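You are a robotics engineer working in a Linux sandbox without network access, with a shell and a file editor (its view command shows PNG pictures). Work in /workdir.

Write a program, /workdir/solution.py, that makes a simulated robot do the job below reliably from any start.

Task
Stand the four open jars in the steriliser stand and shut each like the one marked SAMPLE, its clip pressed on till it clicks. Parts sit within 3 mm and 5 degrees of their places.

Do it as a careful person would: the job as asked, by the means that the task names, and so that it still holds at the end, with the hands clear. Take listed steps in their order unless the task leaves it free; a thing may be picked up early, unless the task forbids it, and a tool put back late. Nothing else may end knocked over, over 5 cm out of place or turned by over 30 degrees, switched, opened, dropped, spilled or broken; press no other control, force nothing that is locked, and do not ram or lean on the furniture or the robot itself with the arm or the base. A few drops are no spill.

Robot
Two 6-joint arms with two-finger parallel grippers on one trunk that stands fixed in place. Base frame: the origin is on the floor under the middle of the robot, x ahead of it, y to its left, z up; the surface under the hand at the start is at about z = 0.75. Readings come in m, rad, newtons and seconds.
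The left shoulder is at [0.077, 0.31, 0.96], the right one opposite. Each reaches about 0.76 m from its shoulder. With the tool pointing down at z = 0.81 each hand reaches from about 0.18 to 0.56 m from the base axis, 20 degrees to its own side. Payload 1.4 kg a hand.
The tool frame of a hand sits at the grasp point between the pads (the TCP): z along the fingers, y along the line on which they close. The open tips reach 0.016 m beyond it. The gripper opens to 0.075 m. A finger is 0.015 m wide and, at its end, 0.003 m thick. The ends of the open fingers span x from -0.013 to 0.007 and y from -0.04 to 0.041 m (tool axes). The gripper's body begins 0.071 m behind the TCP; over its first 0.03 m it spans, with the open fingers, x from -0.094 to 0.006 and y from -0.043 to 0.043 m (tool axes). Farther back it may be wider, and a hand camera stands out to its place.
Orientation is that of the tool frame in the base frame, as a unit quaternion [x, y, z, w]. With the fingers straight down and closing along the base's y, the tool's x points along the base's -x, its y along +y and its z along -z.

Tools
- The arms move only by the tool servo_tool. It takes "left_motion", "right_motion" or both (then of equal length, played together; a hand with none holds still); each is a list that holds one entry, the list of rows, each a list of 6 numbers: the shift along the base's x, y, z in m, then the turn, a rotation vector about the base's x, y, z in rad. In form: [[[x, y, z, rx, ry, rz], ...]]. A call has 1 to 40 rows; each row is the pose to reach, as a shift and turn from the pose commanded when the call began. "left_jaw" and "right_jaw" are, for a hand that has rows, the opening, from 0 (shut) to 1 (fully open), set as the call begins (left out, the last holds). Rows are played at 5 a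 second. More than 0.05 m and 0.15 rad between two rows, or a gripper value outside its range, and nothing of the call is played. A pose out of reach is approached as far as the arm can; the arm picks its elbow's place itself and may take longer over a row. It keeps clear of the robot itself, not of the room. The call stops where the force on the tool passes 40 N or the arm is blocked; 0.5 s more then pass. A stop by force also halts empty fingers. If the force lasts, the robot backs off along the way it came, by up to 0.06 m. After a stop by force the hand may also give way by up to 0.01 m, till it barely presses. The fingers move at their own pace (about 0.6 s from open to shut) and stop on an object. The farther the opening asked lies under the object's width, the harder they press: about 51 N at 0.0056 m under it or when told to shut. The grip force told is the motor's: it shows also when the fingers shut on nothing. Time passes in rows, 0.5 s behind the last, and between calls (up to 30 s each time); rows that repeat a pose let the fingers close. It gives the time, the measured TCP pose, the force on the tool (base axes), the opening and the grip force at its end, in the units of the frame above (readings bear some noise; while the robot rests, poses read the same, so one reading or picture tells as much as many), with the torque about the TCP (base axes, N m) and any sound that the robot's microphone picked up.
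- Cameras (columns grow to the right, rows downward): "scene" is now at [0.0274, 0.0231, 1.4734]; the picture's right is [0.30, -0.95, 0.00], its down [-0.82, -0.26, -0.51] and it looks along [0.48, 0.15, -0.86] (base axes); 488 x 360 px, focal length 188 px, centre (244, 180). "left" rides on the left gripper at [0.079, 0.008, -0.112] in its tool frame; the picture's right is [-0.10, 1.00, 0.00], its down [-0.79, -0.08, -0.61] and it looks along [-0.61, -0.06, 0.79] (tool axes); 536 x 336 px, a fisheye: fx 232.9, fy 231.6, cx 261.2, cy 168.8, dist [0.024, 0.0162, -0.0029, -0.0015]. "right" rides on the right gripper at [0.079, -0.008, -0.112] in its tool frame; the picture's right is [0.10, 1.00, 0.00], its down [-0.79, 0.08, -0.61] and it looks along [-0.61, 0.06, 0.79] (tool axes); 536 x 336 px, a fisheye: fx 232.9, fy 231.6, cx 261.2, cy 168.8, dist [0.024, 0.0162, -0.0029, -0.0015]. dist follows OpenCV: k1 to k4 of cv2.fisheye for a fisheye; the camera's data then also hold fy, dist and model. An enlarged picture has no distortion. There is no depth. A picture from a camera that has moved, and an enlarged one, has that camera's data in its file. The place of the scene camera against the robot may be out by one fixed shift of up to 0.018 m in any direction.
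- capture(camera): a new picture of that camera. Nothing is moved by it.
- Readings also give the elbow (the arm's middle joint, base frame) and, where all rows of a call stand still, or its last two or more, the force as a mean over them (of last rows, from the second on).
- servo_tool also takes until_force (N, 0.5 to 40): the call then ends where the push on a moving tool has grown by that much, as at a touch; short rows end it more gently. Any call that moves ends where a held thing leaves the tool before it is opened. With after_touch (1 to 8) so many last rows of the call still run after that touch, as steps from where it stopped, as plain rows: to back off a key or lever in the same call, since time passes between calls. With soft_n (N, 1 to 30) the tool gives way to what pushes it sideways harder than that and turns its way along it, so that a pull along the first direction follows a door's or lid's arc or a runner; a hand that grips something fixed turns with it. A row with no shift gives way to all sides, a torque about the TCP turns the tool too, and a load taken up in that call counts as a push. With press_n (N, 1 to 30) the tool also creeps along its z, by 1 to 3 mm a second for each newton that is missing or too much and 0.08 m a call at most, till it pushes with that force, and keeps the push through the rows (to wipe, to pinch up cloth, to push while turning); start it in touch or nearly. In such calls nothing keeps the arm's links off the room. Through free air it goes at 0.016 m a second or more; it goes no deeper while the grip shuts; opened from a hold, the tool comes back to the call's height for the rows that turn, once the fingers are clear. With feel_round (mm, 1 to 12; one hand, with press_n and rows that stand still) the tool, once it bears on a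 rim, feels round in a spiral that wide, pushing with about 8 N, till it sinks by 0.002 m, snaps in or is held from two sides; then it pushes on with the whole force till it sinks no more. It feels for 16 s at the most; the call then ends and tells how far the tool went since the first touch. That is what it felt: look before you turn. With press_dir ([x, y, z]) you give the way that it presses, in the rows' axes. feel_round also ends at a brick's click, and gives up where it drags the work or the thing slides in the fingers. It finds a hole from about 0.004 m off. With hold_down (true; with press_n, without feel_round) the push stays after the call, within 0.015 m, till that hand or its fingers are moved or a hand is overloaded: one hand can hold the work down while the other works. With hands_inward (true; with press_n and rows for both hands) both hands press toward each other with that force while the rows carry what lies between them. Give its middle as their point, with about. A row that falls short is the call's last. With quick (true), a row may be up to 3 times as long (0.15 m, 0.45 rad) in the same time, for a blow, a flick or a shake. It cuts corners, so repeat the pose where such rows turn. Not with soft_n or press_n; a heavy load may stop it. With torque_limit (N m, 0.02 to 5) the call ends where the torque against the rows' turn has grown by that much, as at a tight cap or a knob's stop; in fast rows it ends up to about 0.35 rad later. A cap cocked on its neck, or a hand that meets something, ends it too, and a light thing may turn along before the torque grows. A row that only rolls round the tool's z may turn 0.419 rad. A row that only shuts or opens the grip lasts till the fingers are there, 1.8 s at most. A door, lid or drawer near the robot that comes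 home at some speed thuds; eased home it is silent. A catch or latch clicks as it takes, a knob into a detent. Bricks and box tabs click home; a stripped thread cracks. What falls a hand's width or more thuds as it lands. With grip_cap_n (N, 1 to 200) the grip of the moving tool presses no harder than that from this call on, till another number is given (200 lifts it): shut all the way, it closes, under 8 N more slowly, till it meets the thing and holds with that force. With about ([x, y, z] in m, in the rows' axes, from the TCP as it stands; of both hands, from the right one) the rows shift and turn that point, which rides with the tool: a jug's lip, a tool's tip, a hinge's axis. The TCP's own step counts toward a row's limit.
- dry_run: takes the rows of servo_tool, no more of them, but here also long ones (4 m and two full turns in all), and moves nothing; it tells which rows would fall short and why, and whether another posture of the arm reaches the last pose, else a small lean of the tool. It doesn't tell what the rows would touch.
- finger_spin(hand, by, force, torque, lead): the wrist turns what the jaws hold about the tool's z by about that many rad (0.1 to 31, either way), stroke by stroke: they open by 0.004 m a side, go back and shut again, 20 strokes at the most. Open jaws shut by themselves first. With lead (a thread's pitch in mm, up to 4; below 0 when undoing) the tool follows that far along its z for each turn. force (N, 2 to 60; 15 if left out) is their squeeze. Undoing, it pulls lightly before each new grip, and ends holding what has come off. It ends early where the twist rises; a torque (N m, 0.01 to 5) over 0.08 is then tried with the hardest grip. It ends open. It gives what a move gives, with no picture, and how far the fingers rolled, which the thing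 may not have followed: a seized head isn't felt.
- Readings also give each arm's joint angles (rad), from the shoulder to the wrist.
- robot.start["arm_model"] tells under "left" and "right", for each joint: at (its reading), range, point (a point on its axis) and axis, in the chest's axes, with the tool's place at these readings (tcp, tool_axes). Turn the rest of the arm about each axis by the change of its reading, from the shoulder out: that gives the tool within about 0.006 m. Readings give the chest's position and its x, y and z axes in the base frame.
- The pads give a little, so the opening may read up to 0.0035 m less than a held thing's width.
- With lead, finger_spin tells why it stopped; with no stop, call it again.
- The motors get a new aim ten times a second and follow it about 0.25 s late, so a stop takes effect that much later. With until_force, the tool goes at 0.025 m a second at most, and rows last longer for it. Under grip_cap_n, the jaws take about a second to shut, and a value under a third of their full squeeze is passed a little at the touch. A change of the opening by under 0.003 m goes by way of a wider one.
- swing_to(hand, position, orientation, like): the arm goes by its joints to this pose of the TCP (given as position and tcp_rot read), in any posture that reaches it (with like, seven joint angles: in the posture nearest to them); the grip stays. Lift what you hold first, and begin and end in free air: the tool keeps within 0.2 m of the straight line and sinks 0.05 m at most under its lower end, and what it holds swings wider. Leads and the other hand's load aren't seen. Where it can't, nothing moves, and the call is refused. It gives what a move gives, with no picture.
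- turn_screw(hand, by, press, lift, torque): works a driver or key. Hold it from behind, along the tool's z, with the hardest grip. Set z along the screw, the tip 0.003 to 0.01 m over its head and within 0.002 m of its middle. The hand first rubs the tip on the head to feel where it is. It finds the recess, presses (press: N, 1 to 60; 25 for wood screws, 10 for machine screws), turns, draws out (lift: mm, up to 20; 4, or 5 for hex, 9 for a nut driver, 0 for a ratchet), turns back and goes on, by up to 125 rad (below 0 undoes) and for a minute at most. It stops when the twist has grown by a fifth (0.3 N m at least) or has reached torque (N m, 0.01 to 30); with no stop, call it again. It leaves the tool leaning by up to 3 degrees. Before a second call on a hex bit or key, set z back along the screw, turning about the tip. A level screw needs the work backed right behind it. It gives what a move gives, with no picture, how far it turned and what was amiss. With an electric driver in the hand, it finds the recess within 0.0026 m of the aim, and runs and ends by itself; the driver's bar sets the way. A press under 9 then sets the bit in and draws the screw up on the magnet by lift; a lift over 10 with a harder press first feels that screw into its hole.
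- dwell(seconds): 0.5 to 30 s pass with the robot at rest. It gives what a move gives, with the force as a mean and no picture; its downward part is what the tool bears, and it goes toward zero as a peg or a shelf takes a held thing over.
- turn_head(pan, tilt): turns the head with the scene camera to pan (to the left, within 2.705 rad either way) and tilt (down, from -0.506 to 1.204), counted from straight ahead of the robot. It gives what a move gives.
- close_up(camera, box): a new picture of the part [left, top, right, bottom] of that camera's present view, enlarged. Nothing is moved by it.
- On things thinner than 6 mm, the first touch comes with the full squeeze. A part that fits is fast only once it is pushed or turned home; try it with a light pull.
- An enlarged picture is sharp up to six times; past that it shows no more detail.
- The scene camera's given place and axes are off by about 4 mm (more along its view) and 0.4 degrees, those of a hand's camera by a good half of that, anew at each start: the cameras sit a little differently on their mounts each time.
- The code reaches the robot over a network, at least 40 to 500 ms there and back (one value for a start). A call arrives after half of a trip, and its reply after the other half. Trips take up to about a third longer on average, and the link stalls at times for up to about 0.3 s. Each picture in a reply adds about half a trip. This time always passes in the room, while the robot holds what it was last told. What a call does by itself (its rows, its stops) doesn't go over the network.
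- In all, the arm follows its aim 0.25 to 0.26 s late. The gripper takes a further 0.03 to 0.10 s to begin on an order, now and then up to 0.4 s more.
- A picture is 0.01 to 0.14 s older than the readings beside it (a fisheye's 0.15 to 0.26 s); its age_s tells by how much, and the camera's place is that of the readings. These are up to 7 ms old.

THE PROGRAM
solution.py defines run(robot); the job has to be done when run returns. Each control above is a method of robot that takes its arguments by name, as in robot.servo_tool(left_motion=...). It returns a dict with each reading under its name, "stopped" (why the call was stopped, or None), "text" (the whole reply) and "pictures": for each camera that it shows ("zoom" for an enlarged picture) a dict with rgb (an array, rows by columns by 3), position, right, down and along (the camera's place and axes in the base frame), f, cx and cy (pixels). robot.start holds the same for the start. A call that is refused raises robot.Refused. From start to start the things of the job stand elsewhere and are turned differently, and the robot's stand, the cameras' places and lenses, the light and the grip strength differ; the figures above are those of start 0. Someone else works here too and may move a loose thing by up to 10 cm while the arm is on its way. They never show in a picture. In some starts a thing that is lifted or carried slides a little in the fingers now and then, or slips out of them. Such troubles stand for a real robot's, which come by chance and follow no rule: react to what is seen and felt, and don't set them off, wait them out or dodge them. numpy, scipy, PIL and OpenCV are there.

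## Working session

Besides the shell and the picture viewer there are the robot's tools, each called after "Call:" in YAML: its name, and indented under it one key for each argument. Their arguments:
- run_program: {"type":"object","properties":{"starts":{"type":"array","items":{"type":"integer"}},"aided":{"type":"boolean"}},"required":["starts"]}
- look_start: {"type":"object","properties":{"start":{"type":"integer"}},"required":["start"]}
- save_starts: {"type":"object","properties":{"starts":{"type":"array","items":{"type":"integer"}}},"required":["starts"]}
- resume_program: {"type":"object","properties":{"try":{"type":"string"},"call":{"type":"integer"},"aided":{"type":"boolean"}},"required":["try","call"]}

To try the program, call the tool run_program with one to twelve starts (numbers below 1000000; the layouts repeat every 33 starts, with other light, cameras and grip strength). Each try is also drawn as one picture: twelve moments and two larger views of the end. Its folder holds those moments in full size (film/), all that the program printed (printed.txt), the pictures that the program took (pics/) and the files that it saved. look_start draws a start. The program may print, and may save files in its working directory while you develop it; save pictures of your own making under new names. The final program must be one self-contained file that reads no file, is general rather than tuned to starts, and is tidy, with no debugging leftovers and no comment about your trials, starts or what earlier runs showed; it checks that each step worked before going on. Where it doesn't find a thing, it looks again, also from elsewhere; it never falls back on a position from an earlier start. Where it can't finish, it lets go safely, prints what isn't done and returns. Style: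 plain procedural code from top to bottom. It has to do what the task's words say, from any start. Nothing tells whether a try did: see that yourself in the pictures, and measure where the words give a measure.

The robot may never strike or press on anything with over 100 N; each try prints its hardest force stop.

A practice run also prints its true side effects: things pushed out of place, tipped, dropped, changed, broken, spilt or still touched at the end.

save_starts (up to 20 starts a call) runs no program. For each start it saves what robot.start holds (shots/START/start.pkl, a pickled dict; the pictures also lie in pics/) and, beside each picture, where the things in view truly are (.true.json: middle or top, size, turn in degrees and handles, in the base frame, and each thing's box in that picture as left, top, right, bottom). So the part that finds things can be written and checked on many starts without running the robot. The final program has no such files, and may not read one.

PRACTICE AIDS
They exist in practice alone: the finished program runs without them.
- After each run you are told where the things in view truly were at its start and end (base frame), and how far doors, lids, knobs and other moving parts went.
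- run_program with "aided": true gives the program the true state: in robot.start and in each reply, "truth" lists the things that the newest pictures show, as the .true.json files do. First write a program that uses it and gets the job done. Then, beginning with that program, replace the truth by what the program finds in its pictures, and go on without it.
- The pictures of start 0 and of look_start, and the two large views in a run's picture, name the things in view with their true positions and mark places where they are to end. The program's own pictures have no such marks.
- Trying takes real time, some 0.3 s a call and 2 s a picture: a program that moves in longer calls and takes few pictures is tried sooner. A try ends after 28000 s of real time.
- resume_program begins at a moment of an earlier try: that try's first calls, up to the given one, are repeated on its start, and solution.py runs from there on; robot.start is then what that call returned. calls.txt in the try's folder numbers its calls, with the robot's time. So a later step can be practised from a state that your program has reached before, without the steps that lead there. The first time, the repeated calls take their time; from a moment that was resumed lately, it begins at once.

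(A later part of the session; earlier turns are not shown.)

```bash
cd /workdir && sed -n 1440,1811p solution.py
```

```text
    return gripped


def drag(robot, world, arm, lid, hold, goal):
    """Drag a lid over the table under the shut fingertips; whether it has come nearer to its goal.
    The wrist gives and the fingertips slip, so the lid only makes a part of the stroke."""
    way = (goal - lid["pose"])[:3, 3]
    if reach_for(robot, world, arm, lid, hold) is None:
        return False
    press(robot, arm, DRAG_FORCE)
    sweep(robot, arm, way + 0.008 * unit(way))
    relax(robot, arm)
    rise(robot, arm, 0.04)
    start = lid["pose"]
    lid["pose"] = shift(*way / 2) @ start
    return confirm(robot, world, arm, lid, 0.008) and (lid["pose"] - start)[:3, 3] @ unit(way) > 0.005


def held_part(camera, arm, kind, hold):
    """The pose of the part in the fingers, in the tool frame; None if the picture doesn't show it there."""
    tool, cover = tool_pose(arm), silhouettes(camera, finger_clouds(arm))
    slack, least = 0.1 if kind == "ring" else 0.03, LEAST_CLOSE_SUPPORT[kind]
    pinch, best = tool @ hold["pinch"], None
    for factor, roll, pitch in ((1, 0, 0), (2.5, 0, 0), (1.5, 0.3, 0), (1.5, -0.3, 0), (2, 0, 0.4), (2, 0, -0.4)):
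        if (roll or pitch) and least > LEAST_CLOSE_SUPPORT[kind] + 0.12:
            break
        guess = about(pinch, "x", roll) @ about(pinch, "y", pitch) @ tip_pose(arm)
        pose, support = fit_shape(camera, SHAPES[kind], guess, pinch,
                                  [0.003 * factor, 0.0006, 0.003 * factor, slack, 0.1 * factor, slack], cover)
        if support > least:
            best, least = np.linalg.inv(tool) @ pose, support + 0.04
    return best


def seat_view(robot, world, arm, point, seat):
    """A hand picture at the stand. Where it shows enough holes, they trim the arm's calibration for this seat."""
    camera = hand_view(robot, arm, point, 0.085)
    stand = stand_by_holes(camera, world["stand"])
    camera["trimmed"] = stand is not None
    if camera["trimmed"]:
        error = (stand @ np.linalg.inv(world["stand"]) @ seat - seat)[:3, 3]
        arm["origin"], camera["pose"] = arm["origin"] - error, shift(*-error) @ camera["pose"]
    return camera


def stack_foot(camera, stack, guess, clouds):
    """Where the picture shows the foot of a stack's axis; the guess if it doesn't."""
    foot = shift(*guess[:2, 3], PLATE)
    kinds = [part["kind"] for part in stack if part["kind"] != "clip"]
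    shape = np.concatenate([raised(SHAPES[kind], SEATS[kind]) for kind in kinds])
    shape = shape[(shape[:, 2] > ENTRIES["jar"]) & (np.hypot(shape[:, 0], shape[:, 1]) < 0.0292)]
    spread = [0.0015, 0.0015, 0.0008] if camera["trimmed"] else [0.003, 0.003, 0.003]
    pose, support = fit_shape(camera, shape, foot, foot, [*spread, 0, 0, 0], silhouettes(camera, clouds))
    return (pose if support > 0.3 else foot)[:3, 3]


def lower(robot, arm, kind, goal, seating, lenience):
    """Ease the part onto its goal; False if it comes out too far aside of a seat.
    A ring is left over the jar's neck, which is in the way of the inner finger."""
    if seating:
        fingertips = moved(np.linalg.inv(arm["tip"]), hand_points(arm["opening"]))[:, 2].min()
        entry = shift(z=ENTRIES[kind] + 0.0025 - min(fingertips, 0)) @ goal
        if not is_within(creep(robot, arm, entry, 0.0008, 0.003), LEEWAYS[kind] * lenience, 0.006):
            return False
        if kind == "ring":
            return True
    miss = creep(robot, arm, shift(z=0.003) @ goal, 0.001, 0.002, tries=4)
    if not (is_within(miss, 0.004, 0.008) if seating else np.isfinite(miss).all()):
        return not seating
    miss = creep(robot, arm, shift(z=-0.001) @ goal, 0.005, 0.0012, tries=2)
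    return not seating or is_within(miss, 0.0025 * lenience, 0.008 if kind == "clip" else 0.004)


def press_home(robot, arm):
    """Press the clip on, if need be again once it has settled flat between open fingers; whether it clicks."""
    for force in (4, 6):
        press(robot, arm, force)
        relax(robot, arm)
        if arm["clicked"]:
            return True
        set_jaws(robot, arm, arm["opening"] + 0.005)
        set_jaws(robot, arm, 0)
    return arm["clicked"]


def clip_offset(robot, arm, stack):
    """How far the clip in the fingers is from the axis of the stack that it rests on."""
    clip = {"kind": "clip", "pose": tip_pose(arm)}
    camera = dict(hand_view(robot, arm, clip["pose"][:3, 3], 0.06), trimmed=False)
    return clip["pose"][:3, 3] - stack_foot(camera, stack, clip["pose"], [*finger_clouds(arm), points_of(clip)])


def handiest(arm, hold, goals, margins):
    """The goal, in any spin that comes to the same, at which the part in the fingers is easiest to let go of.
    The first one has the advantage; None if none will do."""
    goals = (goals[:, None] @ [turn("z", spin - hold["spins"][0]) for spin in hold["spins"]]).reshape(-1, 4, 4)
    costs = tool_costs(arm, goals @ np.linalg.inv(arm["tip"]), hold["opening"], margins)
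    costs[1:] += 0.3
    return goals[np.argmin(costs)] if np.isfinite(costs).any() else None


def bring(robot, world, arm, thing, hold, goals, stack):
    """Carry the part to one of the goals, measure both there and ease it down; whether that worked.
    A clip drifts along the lid as a leaning wrist gives under the push, so it is set down short by as much.
    It may still snap on as the hand starts to lift, so it is only eased up at first."""
    kind, heights = thing["kind"], heights_of(world, [thing])
    margins = margins_of(heights_of(world, [thing, *(stack or [])]))
    hover, taken = max(0.035, 0 if stack is None else ENTRIES[kind] + 0.02), arm["tip"]
    snapping, drift = kind == "clip" and stack is not None, 0.0
    for attempt in range(6):
        goal = handiest(arm, hold, goals, margins)
        if goal is None:
            return False
        planned, origin = goal @ np.linalg.inv(arm["tip"]), arm["origin"]
        there = travel(robot, arm, aim_over(arm, goal, hover), heights, moved(arm["tip"], SHAPES[kind][::7, :3]))
        if not holding(arm):
            return False
        middle = (landmark(dict(thing, pose=tip_pose(arm))) + goal[:3, 3]) / 2
        camera = hand_view(robot, arm, middle, 0.07) if stack is None else seat_view(robot, world, arm, middle, goal)
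        in_hand = held_part(camera, arm, kind, hold)
        arm["tip"] = arm["tip"] if in_hand is None else in_hand
        if stack is not None and not is_near(taken, arm["tip"], 0.02, 0.25):
            return False
        if stack:
            foot = stack_foot(camera, stack, goal, [*finger_clouds(arm), points_of(dict(thing, pose=tip_pose(arm)))])
            goal = shift(*foot + [0, 0, SEATS[kind]] - goal[:3, 3]) @ goal
        goals, planned = goal[None], shift(*arm["origin"] - origin) @ planned
        slack = 3 if stack is None and attempt else 1
        if there and is_near(planned, goal @ np.linalg.inv(arm["tip"]), 0.005 * slack, (0.06 + 0.01 * attempt) * slack):
            arm["clicked"] = False
            aim = goal @ shift(x=-drift - 0.003 * planned[:3, 2] @ goal[:3, 0]) if snapping else goal
            down = lower(robot, arm, kind, aim, stack is not None, 1 + 0.15 * attempt)
            if snapping and down and not (arm["clicked"] or press_home(robot, arm)):
                drift = np.clip(drift + 0.7 * clip_offset(robot, arm, stack) @ goal[:3, 0], -0.004, 0.004)
            if snapping and not arm["clicked"]:
                rise(robot, arm, 0.007)
            if arm["clicked"] if snapping else down:
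                thing["pose"] = goal
                return True
            rise(robot, arm, hover)
    return False


def square_up(robot, world, arm, centre, way):
    """Shut the fingers round the flange of the jar in a cup, along this way if the arm can. That draws the jar
    to the cup's centre, and a ring that hangs on its neck with it."""
    tools = np.concatenate([centre @ hold["tools"] for hold in HOLDS["jar"] if hold["cost"] == 0])
    others = [part for part in sum(world["stacks"], world["things"]) if is_near(part["pose"], centre, 0.09, np.inf)]
    costs = tool_costs(arm, tools, FULL_OPENING, margins_of(heights_of(world, others)))
    tool = tools[np.argmin(costs - 10 * np.abs(tools[:, :2, 1] @ unit(way[:2])))]
    if not (np.isfinite(costs).any()
            and travel(robot, arm, aim_over(arm, tool, 0.045), heights_of(world), opening=FULL_OPENING)):
        return
    origin = arm["origin"]
    seat_view(robot, world, arm, centre[:3, 3] + [0, 0, 0.04], shift(z=SEATS["ring"]) @ centre)
    if np.linalg.norm(arm["origin"] - origin) > 0.002:
        arrive(robot, arm, aim_over(arm, tool, 0.045))
    if is_within(creep(robot, arm, tool, 0.0008, 0.003), 0.002, 0.006):
        set_jaws(robot, arm, 0.056)
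        set_jaws(robot, arm, FULL_OPENING)
    rise(robot, arm, 0.045)


def sits_well(robot, world, arm, thing, stack):
    """Look at a part that was left on a stack, set right what is askew; whether it sits as it should."""
    kind = thing["kind"]
    centre = min((world["stand"] @ shift(*place) for place in CUP_PLACES),
                 key=lambda centre: np.linalg.norm((centre - thing["pose"])[:2, 3]))
    for attempt in range(4):
        camera = seat_view(robot, world, arm, landmark(thing) - [0, 0, SEATS[kind] / 3], thing["pose"])
        foot = stack_foot(camera, [*stack, thing], thing["pose"], finger_clouds(arm))
        for part in stack:
            part["pose"] = shift(*(foot - part["pose"][:3, 3])[:2]) @ part["pose"]
        seat = foot + [0, 0, SEATS[kind]]
        thing["pose"] = shift(*seat - thing["pose"][:3, 3]) @ upright(thing["pose"])
        if kind == "clip":
            return arm["clicked"]
        if not spot(camera, world, arm, thing, 0.003):
            forget(world, thing)
            return False
        askew, off_centre = thing["pose"][:3, 3] - seat, (foot - centre[:3, 3]) * camera["trimmed"]
        seated = np.linalg.norm(askew) < 0.0024 and thing["pose"][2, 2] > np.cos(0.06)
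        hanging = kind == "ring" and not seated and np.linalg.norm(askew[:2]) < 0.008
        if attempt == 3 or not (hanging or seated and np.linalg.norm(off_centre[:2]) > OFF_CENTRE):
            break
        square_up(robot, world, arm, centre, askew + 0.01 * thing["pose"][:3, 2] if hanging else off_centre)
    return seated


def lay_aside(robot, world, arm, thing, hold):
    """Bring the part in the fingers down on a free spot, best upright, or where it was; if need be, as it hangs."""
    held = dict(thing, pose=tip_pose(arm))
    rests, drop = resting_poses(world, held, heights_of(world, [thing])), BOARD - points_of(held)[:, 2].min()
    as_it_hangs = [shift(*(rest - held["pose"])[:2, 3], drop) @ held["pose"] for rest in rests]
    for goals in ([rest for rest in rests if rest[2, 2] > 0.7], [*rests, thing["pose"]], as_it_hangs):
        if goals and holding(arm) and bring(robot, world, arm, thing, hold, np.array(goals), None):
            break


def put(robot, world, arm, thing, hold, goal, stack):
    """Put the part down at its goal, which is a seat on a stack or else on the board; whether that worked."""
    brought = bring(robot, world, arm, thing, hold, goal[None], stack)
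    if not brought and holding(arm):
        arm["misses"].append(arm["goal"])
        lay_aside(robot, world, arm, thing, hold)
    lost = not holding(arm)
    if lost:
        thing["pose"] = tip_pose(arm)
    elif thing["kind"] == "jar":
        relax(robot, arm)
        set_jaws(robot, arm, arm["opening"] + 0.005)
    let_go(robot, arm, hold, 0.04)
    if brought and stack is not None:
        return sits_well(robot, world, arm, thing, stack)
    if lost:
        forget(world, thing)
    return not lost and confirm(robot, world, arm, thing, 0.003) and brought


# ---------------------------------------------------------------- the job

# The heights to keep over while it isn't known where everything is.
UNKNOWN = np.full((len(MAP_X), len(MAP_Y)), 0.885, np.float32)
MOST_MOVES = 50
SEARCH_POINTS = level_grid(np.array([0.29, 0.46, 0.63]), np.arange(-0.4, 0.65, 0.17), BOARD).reshape(-1, 3)


def missing(world):
    return sum(wanted(world, kind) for kind in RESTS)


def survey(robot, world):
    """Drop the loose things that the scene camera no longer shows where they were, and look for what is missing."""
    view = overview(robot, world["scene"])
    follow_stand(world, view)
    for thing in loose_parts(world):
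        others = [points_of(other) for other in sum(world["stacks"], world["things"]) if other is not thing]
        nearer = in_front(view, others, landmark(thing))
        support = refit(view, thing, 0.002, silhouettes(view, nearer), tilt=0.03)["support"]
        if support < 0.7 * thing["support"]:
            forget(world, thing)
        thing["support"] = support
    find_things(world, view, world["cast"])


def look_toward(robot, arms, point):
    """Bring the nearer hand high over the table to where its camera sees a point; that arm, or None."""
    other, arm = sorted(arms, key=lambda arm: -np.linalg.norm(point - arm["base"]))
    for joints in viewpoints(arm, point)[:1]:
        park(robot, other, UNKNOWN)
        travel(robot, arm, joints, UNKNOWN, opening=FULL_OPENING)
        return arm
    return None


def inspect(robot, arms, world, things):
    """Look at these things with the hand cameras, and drop those that aren't there."""
    for thing in things:
        arm, thing["doubtful"] = look_toward(robot, arms, landmark(thing)), False
        if arm and not confirm(robot, world, arm, thing, 0.005):
            world["disproved"].append(thing)


def search(robot, arms, world):
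    """Look over the table with the hand cameras for what is missing, first where something was last lost."""
    for point in sorted([np.r_[world["lost"][:2], BOARD], *SEARCH_POINTS],
                        key=lambda point: np.linalg.norm(point[:2] - world["lost"][:2])):
        arm = look_toward(robot, arms, point) if missing(world) else None
        if arm:
            known = len(world["things"])
            find_things(world, hand_view(robot, arm, point, 0.14), arm["cast"], finger_clouds(arm))
            inspect(robot, arms, world, world["things"][known:])


def take_stock(robot, arms, world, thorough):
    """Bring the world up to date; the hand cameras help with what is doubtful or newly missing, or with all."""
    if thorough:
        world["disproved"], world["unfound"] = [], 0
    for _ in range(3):
        survey(robot, world)
        doubtful = [thing for thing in loose_parts(world) if thorough or thing["doubtful"]]
        inspect(robot, arms, world, doubtful)
        searching, thorough = missing(world) > world["unfound"], False
        if searching:
            search(robot, arms, world)
        world["unfound"] = missing(world)
        for arm in arms:
            park(robot, arm, UNKNOWN)
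        if not searching:
            break


def cups_in_order(arms, world):
    """The cups, the farthest first, so that no hand has to reach over a finished jar."""
    places = moved(world["stand"], np.c_[CUP_PLACES, np.zeros(len(CUP_PLACES))])
    return np.argsort([-min(np.linalg.norm(place[:2] - arm["base"][:2]) for arm in arms) for place in places])


def next_seating(arms, world):
    """The next move toward a seat in the lowest layer that can be worked on; None if there is none."""
    moves = (plan_seating(arms, world, cup, kind) for layer, kind in enumerate(SEATS)
             for cup in cups_in_order(arms, world) if len(world["stacks"][cup]) == layer)
    return next(filter(None, moves), None)


def next_fetch(arms, world):
    """The easiest move that fetches something from behind the stand; None if there is none."""
    moves = (plan_clearing(arms, world, thing) for thing in loose_parts(world) if will_be_shut_in(arms, world, thing))
    return min(filter(None, moves), key=lambda move: move["cost"], default=None)


def next_move(arms, world):
    """The next move, or None. What the jars would shut in is fetched before they go into the stand."""
    if any(world["stacks"]):
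        return next_seating(arms, world) or next_fetch(arms, world)
    return next_fetch(arms, world) or next_seating(arms, world)


def carry_out(robot, world, move):
    """Take a thing and put it down; whether that worked."""
    arm, thing, stack, origin = move["arm"], move["thing"], move["stack"], move["arm"]["origin"]
    if move["hold"]["width"] == 0:
        worked = drag(robot, world, arm, thing, move["hold"], move["goal"])
    else:
        worked = (take(robot, world, arm, thing, move["hold"])
                  and put(robot, world, arm, thing, move["hold"], move["goal"], stack))
    if not worked:
        arm["misses"].append(arm["goal"])
    elif stack is not None:
        forget(world, thing)
        stack.append(thing)
    arm["origin"] = origin
    park(robot, arm, heights_of(world))
    return worked


def undone(world):
    """The parts that aren't in their places yet."""
    return [f"the {kind} at cup {cup + 1}"
            for cup, stack in enumerate(world["stacks"]) for kind in list(SEATS)[len(stack):]]


def work(robot, arms, world):
    """Make one move after another, looking at the table before each, till there is none left."""
    stuck = False
    for _ in range(MOST_MOVES):
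        take_stock(robot, arms, world, thorough=stuck)
        move = next_move(arms, world)
        if move:
            carry_out(robot, world, move)
        if not undone(world) or stuck and not move:
            break
        stuck = not move


def run(robot):
    arms = new_arms(robot.start)
    for arm in arms:
        park(robot, arm, UNKNOWN)
    world = first_look(robot)
    if world is None:
        print("Nothing is done: the steriliser stand is not to be seen.")
        return
    for arm in arms:
        calibrated = calibrate(robot, arm, world["stand"], UNKNOWN)
        park(robot, arm, UNKNOWN)
        if not calibrated:
            print(f"Nothing is done: the {arm['name']} hand's camera doesn't show the stand and the fingers.")
            return
    work(robot, arms, world)
    if undone(world):
        print("Not in place:", ", ".join(undone(world)))
```

Call:
run_program:
  starts: [193,194,195,196,197,198,199,200,201,202,203,204]

```text
start 193: the program ran to its end; ended at 1783 s after 946 calls; force stops 0; side effects: none; picture: runs/044_start193/film.png
truly, at the start (base frame, m): steriliser stand middle [0.41, 0.11, 0.783], turned -90.0 degrees; ratatouille jar middle [0.23, 0.151, 0.799], turned -137.0 degrees; orange rubber ring middle [0.279, 0.475, 0.777], turned 90.0 degrees; glass jar lid middle [0.218, -0.051, 0.769], turned 122.0 degrees; ratatouille jar middle [0.346, 0.301, 0.799], turned 100.0 degrees; orange rubber ring middle [0.353, 0.475, 0.777], turned 105.0 degrees; glass jar lid middle [0.243, -0.206, 0.769], turned 165.0 degrees; ratatouille jar middle [0.614, 0.305, 0.778], turned -94.0 degrees; orange rubber ring middle [0.427, 0.475, 0.777], turned 120.0 degrees; glass jar lid middle [0.446,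 -0.058, 0.769], turned -92.0 degrees; ratatouille jar middle [0.225, 0.254, 0.799], turned -89.0 degrees; orange rubber ring middle [0.501, 0.475, 0.777], turned 135.0 degrees; glass jar lid middle [0.594, -0.033, 0.757], turned -4.0 degrees; steel spring clip middle [0.368, -0.175, 0.783], turned 84.0 degrees; steel spring clip middle [0.567, -0.1, 0.777], turned 25.0 degrees; steel spring clip middle [0.599, 0.12, 0.771], turned -55.0 degrees
truly, at the end (base frame, m): steriliser stand middle [0.41, 0.11, 0.783], turned -90.0 degrees; ratatouille jar middle [0.459, 0.158, 0.803], turned -139.0 degrees; orange rubber ring middle [0.459, 0.064, 0.831], turned 35.0 degrees; glass jar lid middle [0.362, 0.159, 0.84], turned 167.0 degrees; ratatouille jar middle [0.458, 0.064, 0.803], turned 98.0 degrees; orange rubber ring middle [0.36, 0.063, 0.831], turned 73.0 degrees; glass jar lid middle [0.361, 0.063, 0.84], turned -75.0 degrees; ratatouille jar middle [0.362, 0.159, 0.803], turned -5.0 degrees; orange rubber ring middle [0.459, 0.158, 0.831], turned 25.0 degrees; glass jar lid middle [0.46, 0.158, 0.84], turned -47.0 degrees; ratatouille jar middle [0.361, 0.063, 0.803], turned -135.0 degrees; orange rubber ring middle [0.362, 0.158, 0.831], turned 0.0 degrees; glass jar lid middle [0.459, 0.064, 0.84], turned -4.0 degrees; steel spring clip middle [0.459, 0.158, 0.84], turned 136.0 degrees; steel spring clip middle [0.362, 0.159, 0.84], turned 91.0 degrees; steel spring clip middle [0.361, 0.063, 0.84], turned -30.0 degrees

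start 194: the program ran to its end; ended at 1656 s after 813 calls; force stops 0; side effects: none; picture: runs/044_start194/film.png
truly, at the start (base frame, m): steriliser stand middle [0.464, 0.068, 0.783], turned -91.0 degrees; ratatouille jar middle [0.492, 0.247, 0.799], turned -169.0 degrees; orange rubber ring middle [0.339, 0.435, 0.777], turned 89.0 degrees; glass jar lid middle [0.301, -0.179, 0.769], turned 118.0 degrees; ratatouille jar middle [0.367, 0.253, 0.799], turned 7.0 degrees; orange rubber ring middle [0.413, 0.434, 0.777], turned 104.0 degrees; glass jar lid middle [0.282, -0.274, 0.769], turned 93.0 degrees; ratatouille jar middle [0.601, 0.237, 0.799], turned -27.0 degrees; orange rubber ring middle [0.487, 0.433, 0.777], turned 119.0 degrees; glass jar lid middle [0.625, -0.051, 0.764], turned 158.0 degrees; ratatouille jar middle [0.28, 0.171, 0.799], turned -50.0 degrees; orange rubber ring middle [0.561, 0.432, 0.777], turned 134.0 degrees; glass jar lid middle [0.433, -0.104, 0.769], turned -115.0 degrees; steel spring clip middle [0.304, 0.037, 0.783], turned -170.0 degrees; steel spring clip middle [0.418, -0.203, 0.783], turned 71.0 degrees; steel spring clip middle [0.617, 0.124, 0.777], turned -127.0 degrees
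truly, at the end (base frame, m): steriliser stand middle [0.464, 0.068, 0.783], turned -91.0 degrees; ratatouille jar middle [0.514, 0.116, 0.803], turned -169.0 degrees; orange rubber ring middle [0.513, 0.02, 0.831], turned 35.0 degrees; glass jar lid middle [0.514, 0.021, 0.84], turned 163.0 degrees; ratatouille jar middle [0.418, 0.118, 0.803], turned 2.0 degrees; orange rubber ring middle [0.514, 0.115, 0.831], turned 67.0 degrees; glass jar lid middle [0.417, 0.022, 0.84], turned 93.0 degrees; ratatouille jar middle [0.513, 0.021, 0.803], turned -28.0 degrees; orange rubber ring middle [0.418, 0.117, 0.831], turned 59.0 degrees; glass jar lid middle [0.418, 0.119, 0.84], turned -171.0 degrees; ratatouille jar middle [0.417, 0.022, 0.803], turned -50.0 degrees; orange rubber ring middle [0.417, 0.022, 0.831], turned 2.0 degrees; glass jar lid middle [0.515, 0.116, 0.84], turned -114.0 degrees; steel spring clip middle [0.514, 0.116, 0.84], turned -149.0 degrees; steel spring clip middle [0.417, 0.022, 0.84], turned 135.0 degrees; steel spring clip middle [0.513, 0.021, 0.84], turned -106.0 degrees

start 195: the program ran to its end; ended at 1591 s after 895 calls; force stops 0; side effects: none; picture: runs/044_start195/film.png
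truly, at the start (base frame, m): steriliser stand middle [0.404, 0.219, 0.783], turned -91.0 degrees; ratatouille jar middle [0.247, 0.135, 0.799], turned -163.0 degrees; orange rubber ring middle [0.278, 0.586, 0.777], turned 89.0 degrees; glass jar lid middle [0.595, -0.059, 0.757], turned 141.0 degrees; ratatouille jar middle [0.234, 0.239, 0.799], turned 145.0 degrees; orange rubber ring middle [0.352, 0.585, 0.777], turned 104.0 degrees; glass jar lid middle [0.26, -0.044, 0.769], turned -91.0 degrees; ratatouille jar middle [0.302, 0.383, 0.799], turned 23.0 degrees; orange rubber ring middle [0.426, 0.584, 0.777], turned 119.0 degrees; glass jar lid middle [0.413, 0.006, 0.769], turned 80.0 degrees; ratatouille jar middle [0.533, 0.392, 0.799], turned 75.0 degrees; orange rubber ring middle [0.5, 0.583, 0.777], turned 134.0 degrees; glass jar lid middle [0.504, 0.049, 0.769], turned -38.0 degrees; steel spring clip middle [0.586, 0.171, 0.771], turned -147.0 degrees; steel spring clip middle [0.226, -0.121, 0.783], turned -90.0 degrees; steel spring clip middle [0.3, -0.125, 0.783], turned -72.0 degrees
truly, at the end (base frame, m): steriliser stand middle [0.404, 0.219, 0.783], turned -91.0 degrees; ratatouille jar middle [0.453, 0.266, 0.803], turned -162.0 degrees; orange rubber ring middle [0.357, 0.172, 0.831], turned -1.0 degrees; glass jar lid middle [0.356, 0.266, 0.84], turned 173.0 degrees; ratatouille jar middle [0.356, 0.267, 0.803], turned 144.0 degrees; orange rubber ring middle [0.452, 0.171, 0.831], turned 42.0 degrees; glass jar lid middle [0.357, 0.173, 0.84], turned -30.0 degrees; ratatouille jar middle [0.452, 0.171, 0.803], turned -24.0 degrees; orange rubber ring middle [0.453, 0.266, 0.831], turned 72.0 degrees; glass jar lid middle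 [0.453, 0.171, 0.84], turned 82.0 degrees; ratatouille jar middle [0.356, 0.173, 0.803], turned 76.0 degrees; orange rubber ring middle [0.355, 0.267, 0.831], turned 168.0 degrees; glass jar lid middle [0.453, 0.266, 0.84], turned -37.0 degrees; steel spring clip middle [0.452, 0.171, 0.84], turned -90.0 degrees; steel spring clip middle [0.453, 0.266, 0.84], turned -59.0 degrees; steel spring clip middle [0.356, 0.173, 0.84], turned -120.0 degrees

start 196: the program ran to its end; ended at 1848 s after 903 calls; force stops 0; side effects: none; picture: runs/044_start196/film.png
truly, at the start (base frame, m): steriliser stand middle [0.46, 0.06, 0.783], turned -90.0 degrees; ratatouille jar middle [0.283, 0.065, 0.799], turned -73.0 degrees; orange rubber ring middle [0.329, 0.425, 0.777], turned 90.0 degrees; glass jar lid middle [0.317, -0.294, 0.769], turned 48.0 degrees; ratatouille jar middle [0.292, 0.244, 0.799], turned -82.0 degrees; orange rubber ring middle [0.403, 0.425, 0.777], turned 105.0 degrees; glass jar lid middle [0.27, -0.165, 0.769], turned -108.0 degrees; ratatouille jar middle [0.666, 0.246, 0.778], turned -99.0 degrees; orange rubber ring middle [0.477, 0.425, 0.777], turned 120.0 degrees; glass jar lid middle [0.624, -0.275, 0.757], turned 85.0 degrees; ratatouille jar middle [0.456, 0.248, 0.799], turned -95.0 degrees; orange rubber ring middle [0.551, 0.425, 0.777], turned 135.0 degrees; glass jar lid middle [0.64, -0.099, 0.757], turned -82.0 degrees; steel spring clip middle [0.509, -0.14, 0.783], turned 173.0 degrees; steel spring clip middle [0.42, -0.11, 0.783], turned -3.0 degrees; steel spring clip middle [0.429, -0.268, 0.783], turned -58.0 degrees
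truly, at the end (base frame, m): steriliser stand middle [0.46, 0.06, 0.783], turned -90.0 degrees; ratatouille jar middle [0.413, 0.013, 0.803], turned -73.0 degrees; orange rubber ring middle [0.413, 0.109, 0.831], turned 2.0 degrees; glass jar lid middle [0.413, 0.013, 0.84], turned 92.0 degrees; ratatouille jar middle [0.507, 0.012, 0.803], turned -81.0 degrees; orange rubber ring middle [0.508, 0.109, 0.831], turned 41.0 degrees; glass jar lid middle [0.414, 0.108, 0.84], turned -48.0 degrees; ratatouille jar middle [0.413, 0.108, 0.803], turned 175.0 degrees; orange rubber ring middle [0.412, 0.013, 0.831], turned -1.0 degrees; glass jar lid middle [0.507, 0.012, 0.84], turned 130.0 degrees; ratatouille jar middle [0.508, 0.11, 0.803], turned -97.0 degrees; orange rubber ring middle [0.507, 0.012, 0.831], turned 45.0 degrees; glass jar lid middle [0.508, 0.109, 0.84], turned -82.0 degrees; steel spring clip middle [0.413, 0.108, 0.84], turned 135.0 degrees; steel spring clip middle [0.508, 0.11, 0.84], turned 90.0 degrees; steel spring clip middle [0.413, 0.013, 0.84], turned -45.0 degrees

start 197: the program ran to its end; ended at 1619 s after 788 calls; force stops 0; side effects: none; picture: runs/044_start197/film.png
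truly, at the start (base frame, m): steriliser stand middle [0.41, 0.16, 0.783], turned -90.0 degrees; ratatouille jar middle [0.241, 0.303, 0.799], turned -40.0 degrees; orange rubber ring middle [0.279, 0.525, 0.777], turned 90.0 degrees; glass jar lid middle [0.27, -0.015, 0.769], turned -90.0 degrees; ratatouille jar middle [0.32, 0.43, 0.799], turned -25.0 degrees; orange rubber ring middle [0.353, 0.525, 0.777], turned 105.0 degrees; glass jar lid middle [0.212, -0.159, 0.769], turned 64.0 degrees; ratatouille jar middle [0.577, 0.104, 0.787], turned -145.0 degrees; orange rubber ring middle [0.427, 0.525, 0.777], turned 120.0 degrees; glass jar lid middle [0.257, 0.165, 0.769], turned 1.0 degrees; ratatouille jar middle [0.598, 0.31, 0.787], turned -126.0 degrees; orange rubber ring middle [0.501, 0.525, 0.777], turned 135.0 degrees; glass jar lid middle [0.353, -0.18, 0.769], turned 140.0 degrees; steel spring clip middle [0.563, 0.211, 0.777], turned -179.0 degrees; steel spring clip middle [0.511, -0.055, 0.783], turned -89.0 degrees; steel spring clip middle [0.563, -0.09, 0.777], turned -4.0 degrees
truly, at the end (base frame, m): steriliser stand middle [0.41, 0.16, 0.783], turned -90.0 degrees; ratatouille jar middle [0.459, 0.208, 0.803], turned -41.0 degrees; orange rubber ring middle [0.459, 0.208, 0.831], turned 4.0 degrees; glass jar lid middle [0.46, 0.112, 0.84], turned -90.0 degrees; ratatouille jar middle [0.459, 0.112, 0.803], turned -85.0 degrees; orange rubber ring middle [0.363, 0.113, 0.831], turned -2.0 degrees; glass jar lid middle [0.363, 0.209, 0.84], turned 140.0 degrees; ratatouille jar middle [0.363, 0.208, 0.803], turned -147.0 degrees; orange rubber ring middle [0.459, 0.112, 0.831], turned 47.0 degrees; glass jar lid middle [0.459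, 0.208, 0.84], turned 2.0 degrees; ratatouille jar middle [0.363, 0.113, 0.803], turned -156.0 degrees; orange rubber ring middle [0.364, 0.209, 0.831], turned 149.0 degrees; glass jar lid middle [0.363, 0.113, 0.84], turned -161.0 degrees; steel spring clip middle [0.459, 0.208, 0.84], turned -105.0 degrees; steel spring clip middle [0.459, 0.112, 0.84], turned -45.0 degrees; steel spring clip middle [0.364, 0.208, 0.84], turned 76.0 degrees

start 198: the program ran to its end; ended at 1833 s after 895 calls; force stops 1, the hardest at 40 N; side effects: none; picture: runs/044_start198/film.png
truly, at the start (base frame, m): steriliser stand middle [0.46, 0.16, 0.783], turned -90.0 degrees; ratatouille jar middle [0.28, 0.33, 0.799], turned 123.0 degrees; orange rubber ring middle [0.329, 0.525, 0.777], turned 90.0 degrees; glass jar lid middle [0.633, -0.086, 0.757], turned 78.0 degrees; ratatouille jar middle [0.37, 0.43, 0.799], turned -25.0 degrees; orange rubber ring middle [0.403, 0.525, 0.777], turned 105.0 degrees; glass jar lid middle [0.388, -0.21, 0.769], turned -55.0 degrees; ratatouille jar middle [0.635, 0.275, 0.787], turned 169.0 degrees; orange rubber ring middle [0.477, 0.525, 0.777], turned 120.0 degrees; glass jar lid middle [0.329, -0.105, 0.769], turned 2.0 degrees; ratatouille jar middle [0.49, 0.43, 0.799], turned 105.0 degrees; orange rubber ring middle [0.551, 0.525, 0.777], turned 135.0 degrees; glass jar lid middle [0.527, -0.125, 0.769], turned 60.0 degrees; steel spring clip middle [0.279, 0.129, 0.783], turned -55.0 degrees; steel spring clip middle [0.614, 0.074, 0.763], turned -95.0 degrees; steel spring clip middle [0.6, -0.006, 0.777], turned 41.0 degrees
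truly, at the end (base frame, m): steriliser stand middle [0.46, 0.16, 0.783], turned -90.0 degrees; ratatouille jar middle [0.413, 0.114, 0.803], turned 123.0 degrees; orange rubber ring middle [0.413, 0.114, 0.831], turned 4.0 degrees; glass jar lid middle [0.414, 0.207, 0.84], turned 139.0 degrees; ratatouille jar middle [0.508, 0.208, 0.803], turned -24.0 degrees; orange rubber ring middle [0.507, 0.208, 0.831], turned 49.0 degrees; glass jar lid middle [0.413, 0.114, 0.84], turned -25.0 degrees; ratatouille jar middle [0.413, 0.207, 0.803], turned 168.0 degrees; orange rubber ring middle [0.509, 0.113, 0.831], turned 37.0 degrees; glass jar lid middle [0.509, 0.113, 0.84], turned 2.0 degrees; ratatouille jar middle [0.509, 0.113, 0.803], turned 58.0 degrees; orange rubber ring middle [0.413, 0.207, 0.831], turned 65.0 degrees; glass jar lid middle [0.507, 0.208, 0.84], turned 90.0 degrees; steel spring clip middle [0.508, 0.208, 0.84], turned -89.0 degrees; steel spring clip middle [0.413, 0.207, 0.84], turned -74.0 degrees; steel spring clip middle [0.413, 0.114, 0.84], turned 61.0 degrees

start 199: the program ran to its end; ended at 2015 s after 965 calls; force stops 0; side effects: none; picture: runs/044_start199/film.png
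truly, at the start (base frame, m): steriliser stand middle [0.51, 0.06, 0.783], turned -90.0 degrees; ratatouille jar middle [0.388, 0.268, 0.799], turned -90.0 degrees; orange rubber ring middle [0.379, 0.425, 0.777], turned 90.0 degrees; glass jar lid middle [0.32, 0.146, 0.769], turned 158.0 degrees; ratatouille jar middle [0.32, 0.056, 0.799], turned 162.0 degrees; orange rubber ring middle [0.453, 0.425, 0.777], turned 105.0 degrees; glass jar lid middle [0.37, -0.205, 0.769], turned -90.0 degrees; ratatouille jar middle [0.695, 0.059, 0.787], turned -1.0 degrees; orange rubber ring middle [0.527, 0.425, 0.777], turned 120.0 degrees; glass jar lid middle [0.401, -0.294, 0.769], turned -132.0 degrees; ratatouille jar middle [0.54, 0.33, 0.799], turned 105.0 degrees; orange rubber ring middle [0.601, 0.425, 0.777], turned 135.0 degrees; glass jar lid middle [0.693, -0.028, 0.757], turned -135.0 degrees; steel spring clip middle [0.7, -0.223, 0.771], turned 143.0 degrees; steel spring clip middle [0.564, -0.197, 0.783], turned -65.0 degrees; steel spring clip middle [0.47, -0.138, 0.783], turned -170.0 degrees
truly, at the end (base frame, m): steriliser stand middle [0.51, 0.06, 0.783], turned -90.0 degrees; ratatouille jar middle [0.463, 0.108, 0.803], turned -96.0 degrees; orange rubber ring middle [0.464, 0.108, 0.831], turned 1.0 degrees; glass jar lid middle [0.559, 0.013, 0.84], turned 128.0 degrees; ratatouille jar middle [0.558, 0.108, 0.803], turned -167.0 degrees; orange rubber ring middle [0.46, 0.011, 0.831], turned 48.0 degrees; glass jar lid middle [0.559, 0.108, 0.84], turned -87.0 degrees; ratatouille jar middle [0.461, 0.012, 0.803], turned 0.0 degrees; orange rubber ring middle [0.559, 0.108, 0.831], turned 25.0 degrees; glass jar lid middle [0.461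, 0.012, 0.84], turned -102.0 degrees; ratatouille jar middle [0.558, 0.013, 0.803], turned 75.0 degrees; orange rubber ring middle [0.558, 0.013, 0.831], turned 52.0 degrees; glass jar lid middle [0.464, 0.108, 0.84], turned -134.0 degrees; steel spring clip middle [0.463, 0.108, 0.84], turned -105.0 degrees; steel spring clip middle [0.558, 0.013, 0.84], turned -60.0 degrees; steel spring clip middle [0.558, 0.108, 0.84], turned -90.0 degrees

start 200: the program ran to its end; ended at 1353 s after 753 calls; force stops 0; side effects: none; picture: runs/044_start200/film.png
truly, at the start (base frame, m): steriliser stand middle [0.46, 0.16, 0.783], turned -90.0 degrees; ratatouille jar middle [0.677, 0.341, 0.778], turned 90.0 degrees; orange rubber ring middle [0.329, 0.525, 0.777], turned 90.0 degrees; glass jar lid middle [0.3, -0.196, 0.769], turned 122.0 degrees; ratatouille jar middle [0.519, 0.35, 0.799], turned -67.0 degrees; orange rubber ring middle [0.403, 0.525, 0.777], turned 105.0 degrees; glass jar lid middle [0.32, -0.105, 0.769], turned -90.0 degrees; ratatouille jar middle [0.631, 0.244, 0.787], turned -44.0 degrees; orange rubber ring middle [0.477, 0.525, 0.777], turned 120.0 degrees; glass jar lid middle [0.267, 0.015, 0.769], turned -50.0 degrees; ratatouille jar middle [0.279, 0.24, 0.799], turned -71.0 degrees; orange rubber ring middle [0.551, 0.525, 0.777], turned 135.0 degrees; glass jar lid middle [0.53, -0.104, 0.769], turned -90.0 degrees; steel spring clip middle [0.628, -0.006, 0.771], turned -41.0 degrees; steel spring clip middle [0.411, -0.207, 0.783], turned -176.0 degrees; steel spring clip middle [0.298, 0.153, 0.783], turned 7.0 degrees
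truly, at the end (base frame, m): steriliser stand middle [0.46, 0.16, 0.783], turned -90.0 degrees; ratatouille jar middle [0.412, 0.208, 0.803], turned 40.0 degrees; orange rubber ring middle [0.508, 0.112, 0.831], turned 48.0 degrees; glass jar lid middle [0.413, 0.112, 0.84], turned 125.0 degrees; ratatouille jar middle [0.508, 0.112, 0.803], turned -66.0 degrees; orange rubber ring middle [0.507, 0.206, 0.831], turned 54.0 degrees; glass jar lid middle [0.508, 0.111, 0.84], turned -88.0 degrees; ratatouille jar middle [0.413, 0.113, 0.803], turned -74.0 degrees; orange rubber ring middle [0.413, 0.112, 0.831], turned 49.0 degrees; glass jar lid middle [0.508, 0.207, 0.84], turned -5.0 degrees; ratatouille jar middle [0.508, 0.207, 0.803], turned -76.0 degrees; orange rubber ring middle [0.412, 0.209, 0.831], turned 154.0 degrees; glass jar lid middle [0.413, 0.209, 0.84], turned -47.0 degrees; steel spring clip middle [0.413, 0.113, 0.84], turned -44.0 degrees; steel spring clip middle [0.412, 0.208, 0.84], turned -105.0 degrees; steel spring clip middle [0.508, 0.207, 0.84], turned 106.0 degrees

start 201: the program ran to its end; ended at 1367 s after 707 calls; force stops 0; side effects: none; picture: runs/044_start201/film.png
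truly, at the start (base frame, m): steriliser stand middle [0.406, 0.11, 0.783], turned -90.0 degrees; ratatouille jar middle [0.337, 0.285, 0.799], turned -94.0 degrees; orange rubber ring middle [0.274, 0.474, 0.777], turned 90.0 degrees; glass jar lid middle [0.342, -0.177, 0.769], turned -173.0 degrees; ratatouille jar middle [0.241, 0.288, 0.799], turned -6.0 degrees; orange rubber ring middle [0.348, 0.475, 0.777], turned 105.0 degrees; glass jar lid middle [0.249, -0.093, 0.769], turned 110.0 degrees; ratatouille jar middle [0.578, 0.218, 0.787], turned -115.0 degrees; orange rubber ring middle [0.422, 0.475, 0.777], turned 120.0 degrees; glass jar lid middle [0.581, -0.105, 0.757], turned 142.0 degrees; ratatouille jar middle [0.222, 0.121, 0.799], turned 28.0 degrees; orange rubber ring middle [0.496, 0.475, 0.777], turned 135.0 degrees; glass jar lid middle [0.578, -0.206, 0.757], turned 180.0 degrees; steel spring clip middle [0.497, -0.071, 0.783], turned 119.0 degrees; steel spring clip middle [0.423, -0.138, 0.783], turned 82.0 degrees; steel spring clip middle [0.591, -0.013, 0.771], turned 121.0 degrees
truly, at the end (base frame, m): steriliser stand middle [0.406, 0.11, 0.783], turned -90.0 degrees; ratatouille jar middle [0.455, 0.061, 0.803], turned -95.0 degrees; orange rubber ring middle [0.356, 0.062, 0.831], turned 1.0 degrees; glass jar lid middle [0.356, 0.062, 0.84], turned -97.0 degrees; ratatouille jar middle [0.454, 0.158, 0.803], turned -9.0 degrees; orange rubber ring middle [0.455, 0.158, 0.831], turned 0.0 degrees; glass jar lid middle [0.455, 0.158, 0.84], turned 110.0 degrees; ratatouille jar middle [0.357, 0.159, 0.803], turned -116.0 degrees; orange rubber ring middle [0.357, 0.159, 0.831], turned 49.0 degrees; glass jar lid middle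 [0.456, 0.061, 0.84], turned 142.0 degrees; ratatouille jar middle [0.357, 0.061, 0.803], turned 29.0 degrees; orange rubber ring middle [0.455, 0.061, 0.831], turned 29.0 degrees; glass jar lid middle [0.357, 0.16, 0.84], turned -105.0 degrees; steel spring clip middle [0.357, 0.061, 0.84], turned 135.0 degrees; steel spring clip middle [0.357, 0.159, 0.84], turned 150.0 degrees; steel spring clip middle [0.454, 0.158, 0.84], turned 135.0 degrees

start 202: the program ran to its end; ended at 2126 s after 1059 calls; force stops 0; side effects: none; picture: runs/044_start202/film.png
truly, at the start (base frame, m): steriliser stand middle [0.457, 0.059, 0.783], turned -90.0 degrees; ratatouille jar middle [0.351, 0.227, 0.799], turned -57.0 degrees; orange rubber ring middle [0.328, 0.425, 0.777], turned 90.0 degrees; glass jar lid middle [0.259, -0.021, 0.769], turned -158.0 degrees; ratatouille jar middle [0.282, 0.107, 0.799], turned 61.0 degrees; orange rubber ring middle [0.402, 0.425, 0.777], turned 105.0 degrees; glass jar lid middle [0.351, -0.212, 0.769], turned -63.0 degrees; ratatouille jar middle [0.635, 0.139, 0.787], turned 179.0 degrees; orange rubber ring middle [0.476, 0.424, 0.777], turned 120.0 degrees; glass jar lid middle [0.372, -0.306, 0.769], turned 50.0 degrees; ratatouille jar middle [0.455, 0.211, 0.799], turned -95.0 degrees; orange rubber ring middle [0.55, 0.424, 0.777], turned 135.0 degrees; glass jar lid middle [0.641, -0.071, 0.757], turned 47.0 degrees; steel spring clip middle [0.398, -0.105, 0.783], turned -10.0 degrees; steel spring clip middle [0.518, -0.203, 0.783], turned 27.0 degrees; steel spring clip middle [0.644, -0.18, 0.771], turned -94.0 degrees
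truly, at the end (base frame, m): steriliser stand middle [0.458, 0.059, 0.783], turned -90.0 degrees; ratatouille jar middle [0.507, 0.108, 0.803], turned -56.0 degrees; orange rubber ring middle [0.411, 0.108, 0.831], turned -4.0 degrees; glass jar lid middle [0.411, 0.107, 0.84], turned 66.0 degrees; ratatouille jar middle [0.41, 0.011, 0.803], turned 62.0 degrees; orange rubber ring middle [0.507, 0.109, 0.831], turned 51.0 degrees; glass jar lid middle [0.507, 0.011, 0.84], turned -62.0 degrees; ratatouille jar middle [0.411, 0.108, 0.803], turned 179.0 degrees; orange rubber ring middle [0.41, 0.011, 0.831], turned -1.0 degrees; glass jar lid middle [0.411, 0.011, 0.84], turned 124.0 degrees; ratatouille jar middle [0.507, 0.011, 0.803], turned -93.0 degrees; orange rubber ring middle [0.506, 0.011, 0.831], turned 23.0 degrees; glass jar lid middle [0.507, 0.109, 0.84], turned 76.0 degrees; steel spring clip middle [0.507, 0.108, 0.84], turned 89.0 degrees; steel spring clip middle [0.41, 0.011, 0.84], turned 135.0 degrees; steel spring clip middle [0.411, 0.108, 0.84], turned -120.0 degrees

start 203: the program ran to its end; ended at 1788 s after 876 calls; force stops 0; side effects: none; picture: runs/044_start203/film.png
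truly, at the start (base frame, m): steriliser stand middle [0.51, 0.06, 0.783], turned -90.0 degrees; ratatouille jar middle [0.443, 0.266, 0.799], turned -95.0 degrees; orange rubber ring middle [0.379, 0.425, 0.777], turned 90.0 degrees; glass jar lid middle [0.355, -0.095, 0.769], turned -169.0 degrees; ratatouille jar middle [0.331, 0.165, 0.799], turned 71.0 degrees; orange rubber ring middle [0.453, 0.425, 0.777], turned 105.0 degrees; glass jar lid middle [0.328, -0.193, 0.769], turned 33.0 degrees; ratatouille jar middle [0.597, 0.244, 0.799], turned 133.0 degrees; orange rubber ring middle [0.527, 0.425, 0.777], turned 120.0 degrees; glass jar lid middle [0.363, -0.297, 0.769], turned 0.0 degrees; ratatouille jar middle [0.676, 0.131, 0.787], turned 43.0 degrees; orange rubber ring middle [0.601, 0.425, 0.777], turned 135.0 degrees; glass jar lid middle [0.455, -0.205, 0.769], turned -90.0 degrees; steel spring clip middle [0.642, -0.148, 0.777], turned 16.0 degrees; steel spring clip middle [0.693, -0.212, 0.771], turned 82.0 degrees; steel spring clip middle [0.469, -0.267, 0.783], turned 175.0 degrees
truly, at the end (base frame, m): steriliser stand middle [0.51, 0.06, 0.783], turned -90.0 degrees; ratatouille jar middle [0.557, 0.109, 0.803], turned -129.0 degrees; orange rubber ring middle [0.463, 0.11, 0.831], turned 70.0 degrees; glass jar lid middle [0.559, 0.014, 0.84], turned -170.0 degrees; ratatouille jar middle [0.462, 0.013, 0.803], turned 10.0 degrees; orange rubber ring middle [0.462, 0.014, 0.831], turned 0.0 degrees; glass jar lid middle [0.557, 0.11, 0.84], turned 36.0 degrees; ratatouille jar middle [0.559, 0.013, 0.803], turned 102.0 degrees; orange rubber ring middle [0.557, 0.109, 0.831], turned 11.0 degrees; glass jar lid middle [0.463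, 0.014, 0.84], turned 45.0 degrees; ratatouille jar middle [0.463, 0.109, 0.803], turned 46.0 degrees; orange rubber ring middle [0.558, 0.014, 0.831], turned 11.0 degrees; glass jar lid middle [0.463, 0.11, 0.84], turned -1.0 degrees; steel spring clip middle [0.463, 0.109, 0.84], turned 17.0 degrees; steel spring clip middle [0.559, 0.013, 0.84], turned 119.0 degrees; steel spring clip middle [0.462, 0.013, 0.84], turned 135.0 degrees

start 204: the program ran to its end; ended at 1577 s after 890 calls; force stops 0; side effects: none; picture: runs/044_start204/film.png
truly, at the start (base frame, m): steriliser stand middle [0.41, 0.01, 0.783], turned -90.0 degrees; ratatouille jar middle [0.455, 0.187, 0.799], turned 1.0 degrees; orange rubber ring middle [0.279, 0.375, 0.777], turned 90.0 degrees; glass jar lid middle [0.227, 0.067, 0.769], turned -137.0 degrees; ratatouille jar middle [0.242, 0.159, 0.799], turned 80.0 degrees; orange rubber ring middle [0.353, 0.375, 0.777], turned 105.0 degrees; glass jar lid middle [0.25, -0.297, 0.769], turned 38.0 degrees; ratatouille jar middle [0.58, 0.04, 0.787], turned 28.0 degrees; orange rubber ring middle [0.427, 0.375, 0.777], turned 120.0 degrees; glass jar lid middle [0.283, -0.209, 0.769], turned -13.0 degrees; ratatouille jar middle [0.621, 0.204, 0.778], turned -102.0 degrees; orange rubber ring middle [0.501, 0.375, 0.777], turned 135.0 degrees; glass jar lid middle [0.25, -0.12, 0.769], turned -78.0 degrees; steel spring clip middle [0.55, -0.265, 0.777], turned 83.0 degrees; steel spring clip middle [0.569, -0.321, 0.777], turned -5.0 degrees; steel spring clip middle [0.466, -0.161, 0.783], turned -167.0 degrees
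truly, at the end (base frame, m): steriliser stand middle [0.41, 0.01, 0.783], turned -90.0 degrees; ratatouille jar middle [0.459, 0.058, 0.803], turned 0.0 degrees; orange rubber ring middle [0.363, -0.039, 0.831], turned 26.0 degrees; glass jar lid middle [0.459, 0.057, 0.84], turned -76.0 degrees; ratatouille jar middle [0.458, -0.037, 0.803], turned 80.0 degrees; orange rubber ring middle [0.458, -0.037, 0.831], turned 27.0 degrees; glass jar lid middle [0.363, -0.039, 0.84], turned 38.0 degrees; ratatouille jar middle [0.362, -0.039, 0.803], turned 1.0 degrees; orange rubber ring middle [0.363, 0.057, 0.831], turned 47.0 degrees; glass jar lid middle [0.459, -0.037, 0.84], turned -14.0 degrees; ratatouille jar middle [0.363, 0.058, 0.803], turned 171.0 degrees; orange rubber ring middle [0.459, 0.058, 0.831], turned 57.0 degrees; glass jar lid middle [0.364, 0.058, 0.84], turned -77.0 degrees; steel spring clip middle [0.458, -0.037, 0.84], turned 120.0 degrees; steel spring clip middle [0.363, 0.058, 0.84], turned 90.0 degrees; steel spring clip middle [0.459, 0.058, 0.84], turned 134.0 degrees
```

```bash
cd /workdir && for d in runs/044_*; do echo "$d: [$(cat $d/printed.txt | head -3)] clicks: $(grep -c -i 'click' $d/calls.txt) thuds: $(grep -c -i 'thud' $d/calls.txt)"; done; ls runs/044_start193 runs/044_start193/film; head -5 runs/044_start193/calls.txt | cut -c1-300; python3 -c "
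from PIL import Image
print(Image.open('runs/044_start193/film.png').size)"
```

```text
runs/044_start193: [] clicks: 0 thuds: 0
runs/044_start194: [] clicks: 0 thuds: 0
runs/044_start195: [] clicks: 0 thuds: 0
runs/044_start196: [] clicks: 0 thuds: 0
runs/044_start197: [] clicks: 0 thuds: 0
runs/044_start198: [] clicks: 0 thuds: 0
runs/044_start199: [] clicks: 0 thuds: 0
runs/044_start200: [] clicks: 0 thuds: 0
runs/044_start201: [] clicks: 0 thuds: 0
runs/044_start202: [] clicks: 0 thuds: 0
runs/044_start203: [] clicks: 0 thuds: 0
runs/044_start204: [] clicks: 0 thuds: 0
runs/044_start193:
calls.txt
film
film.png
pics
printed.txt
solution.py

runs/044_start193/film:
00_0s.png
01_49s.png
02_93s.png
03_153s.png
04_282s.png
05_392s.png
06_621s.png
07_817s.png
08_1005s.png
09_1238s.png
10_1465s.png
11_1783s.png
1 3.6 s servo_tool
2 4.4 s swing_to
3 8.0 s servo_tool
4 11.9 s servo_tool
5 12.7 s swing_to
(1280, 1000)
```

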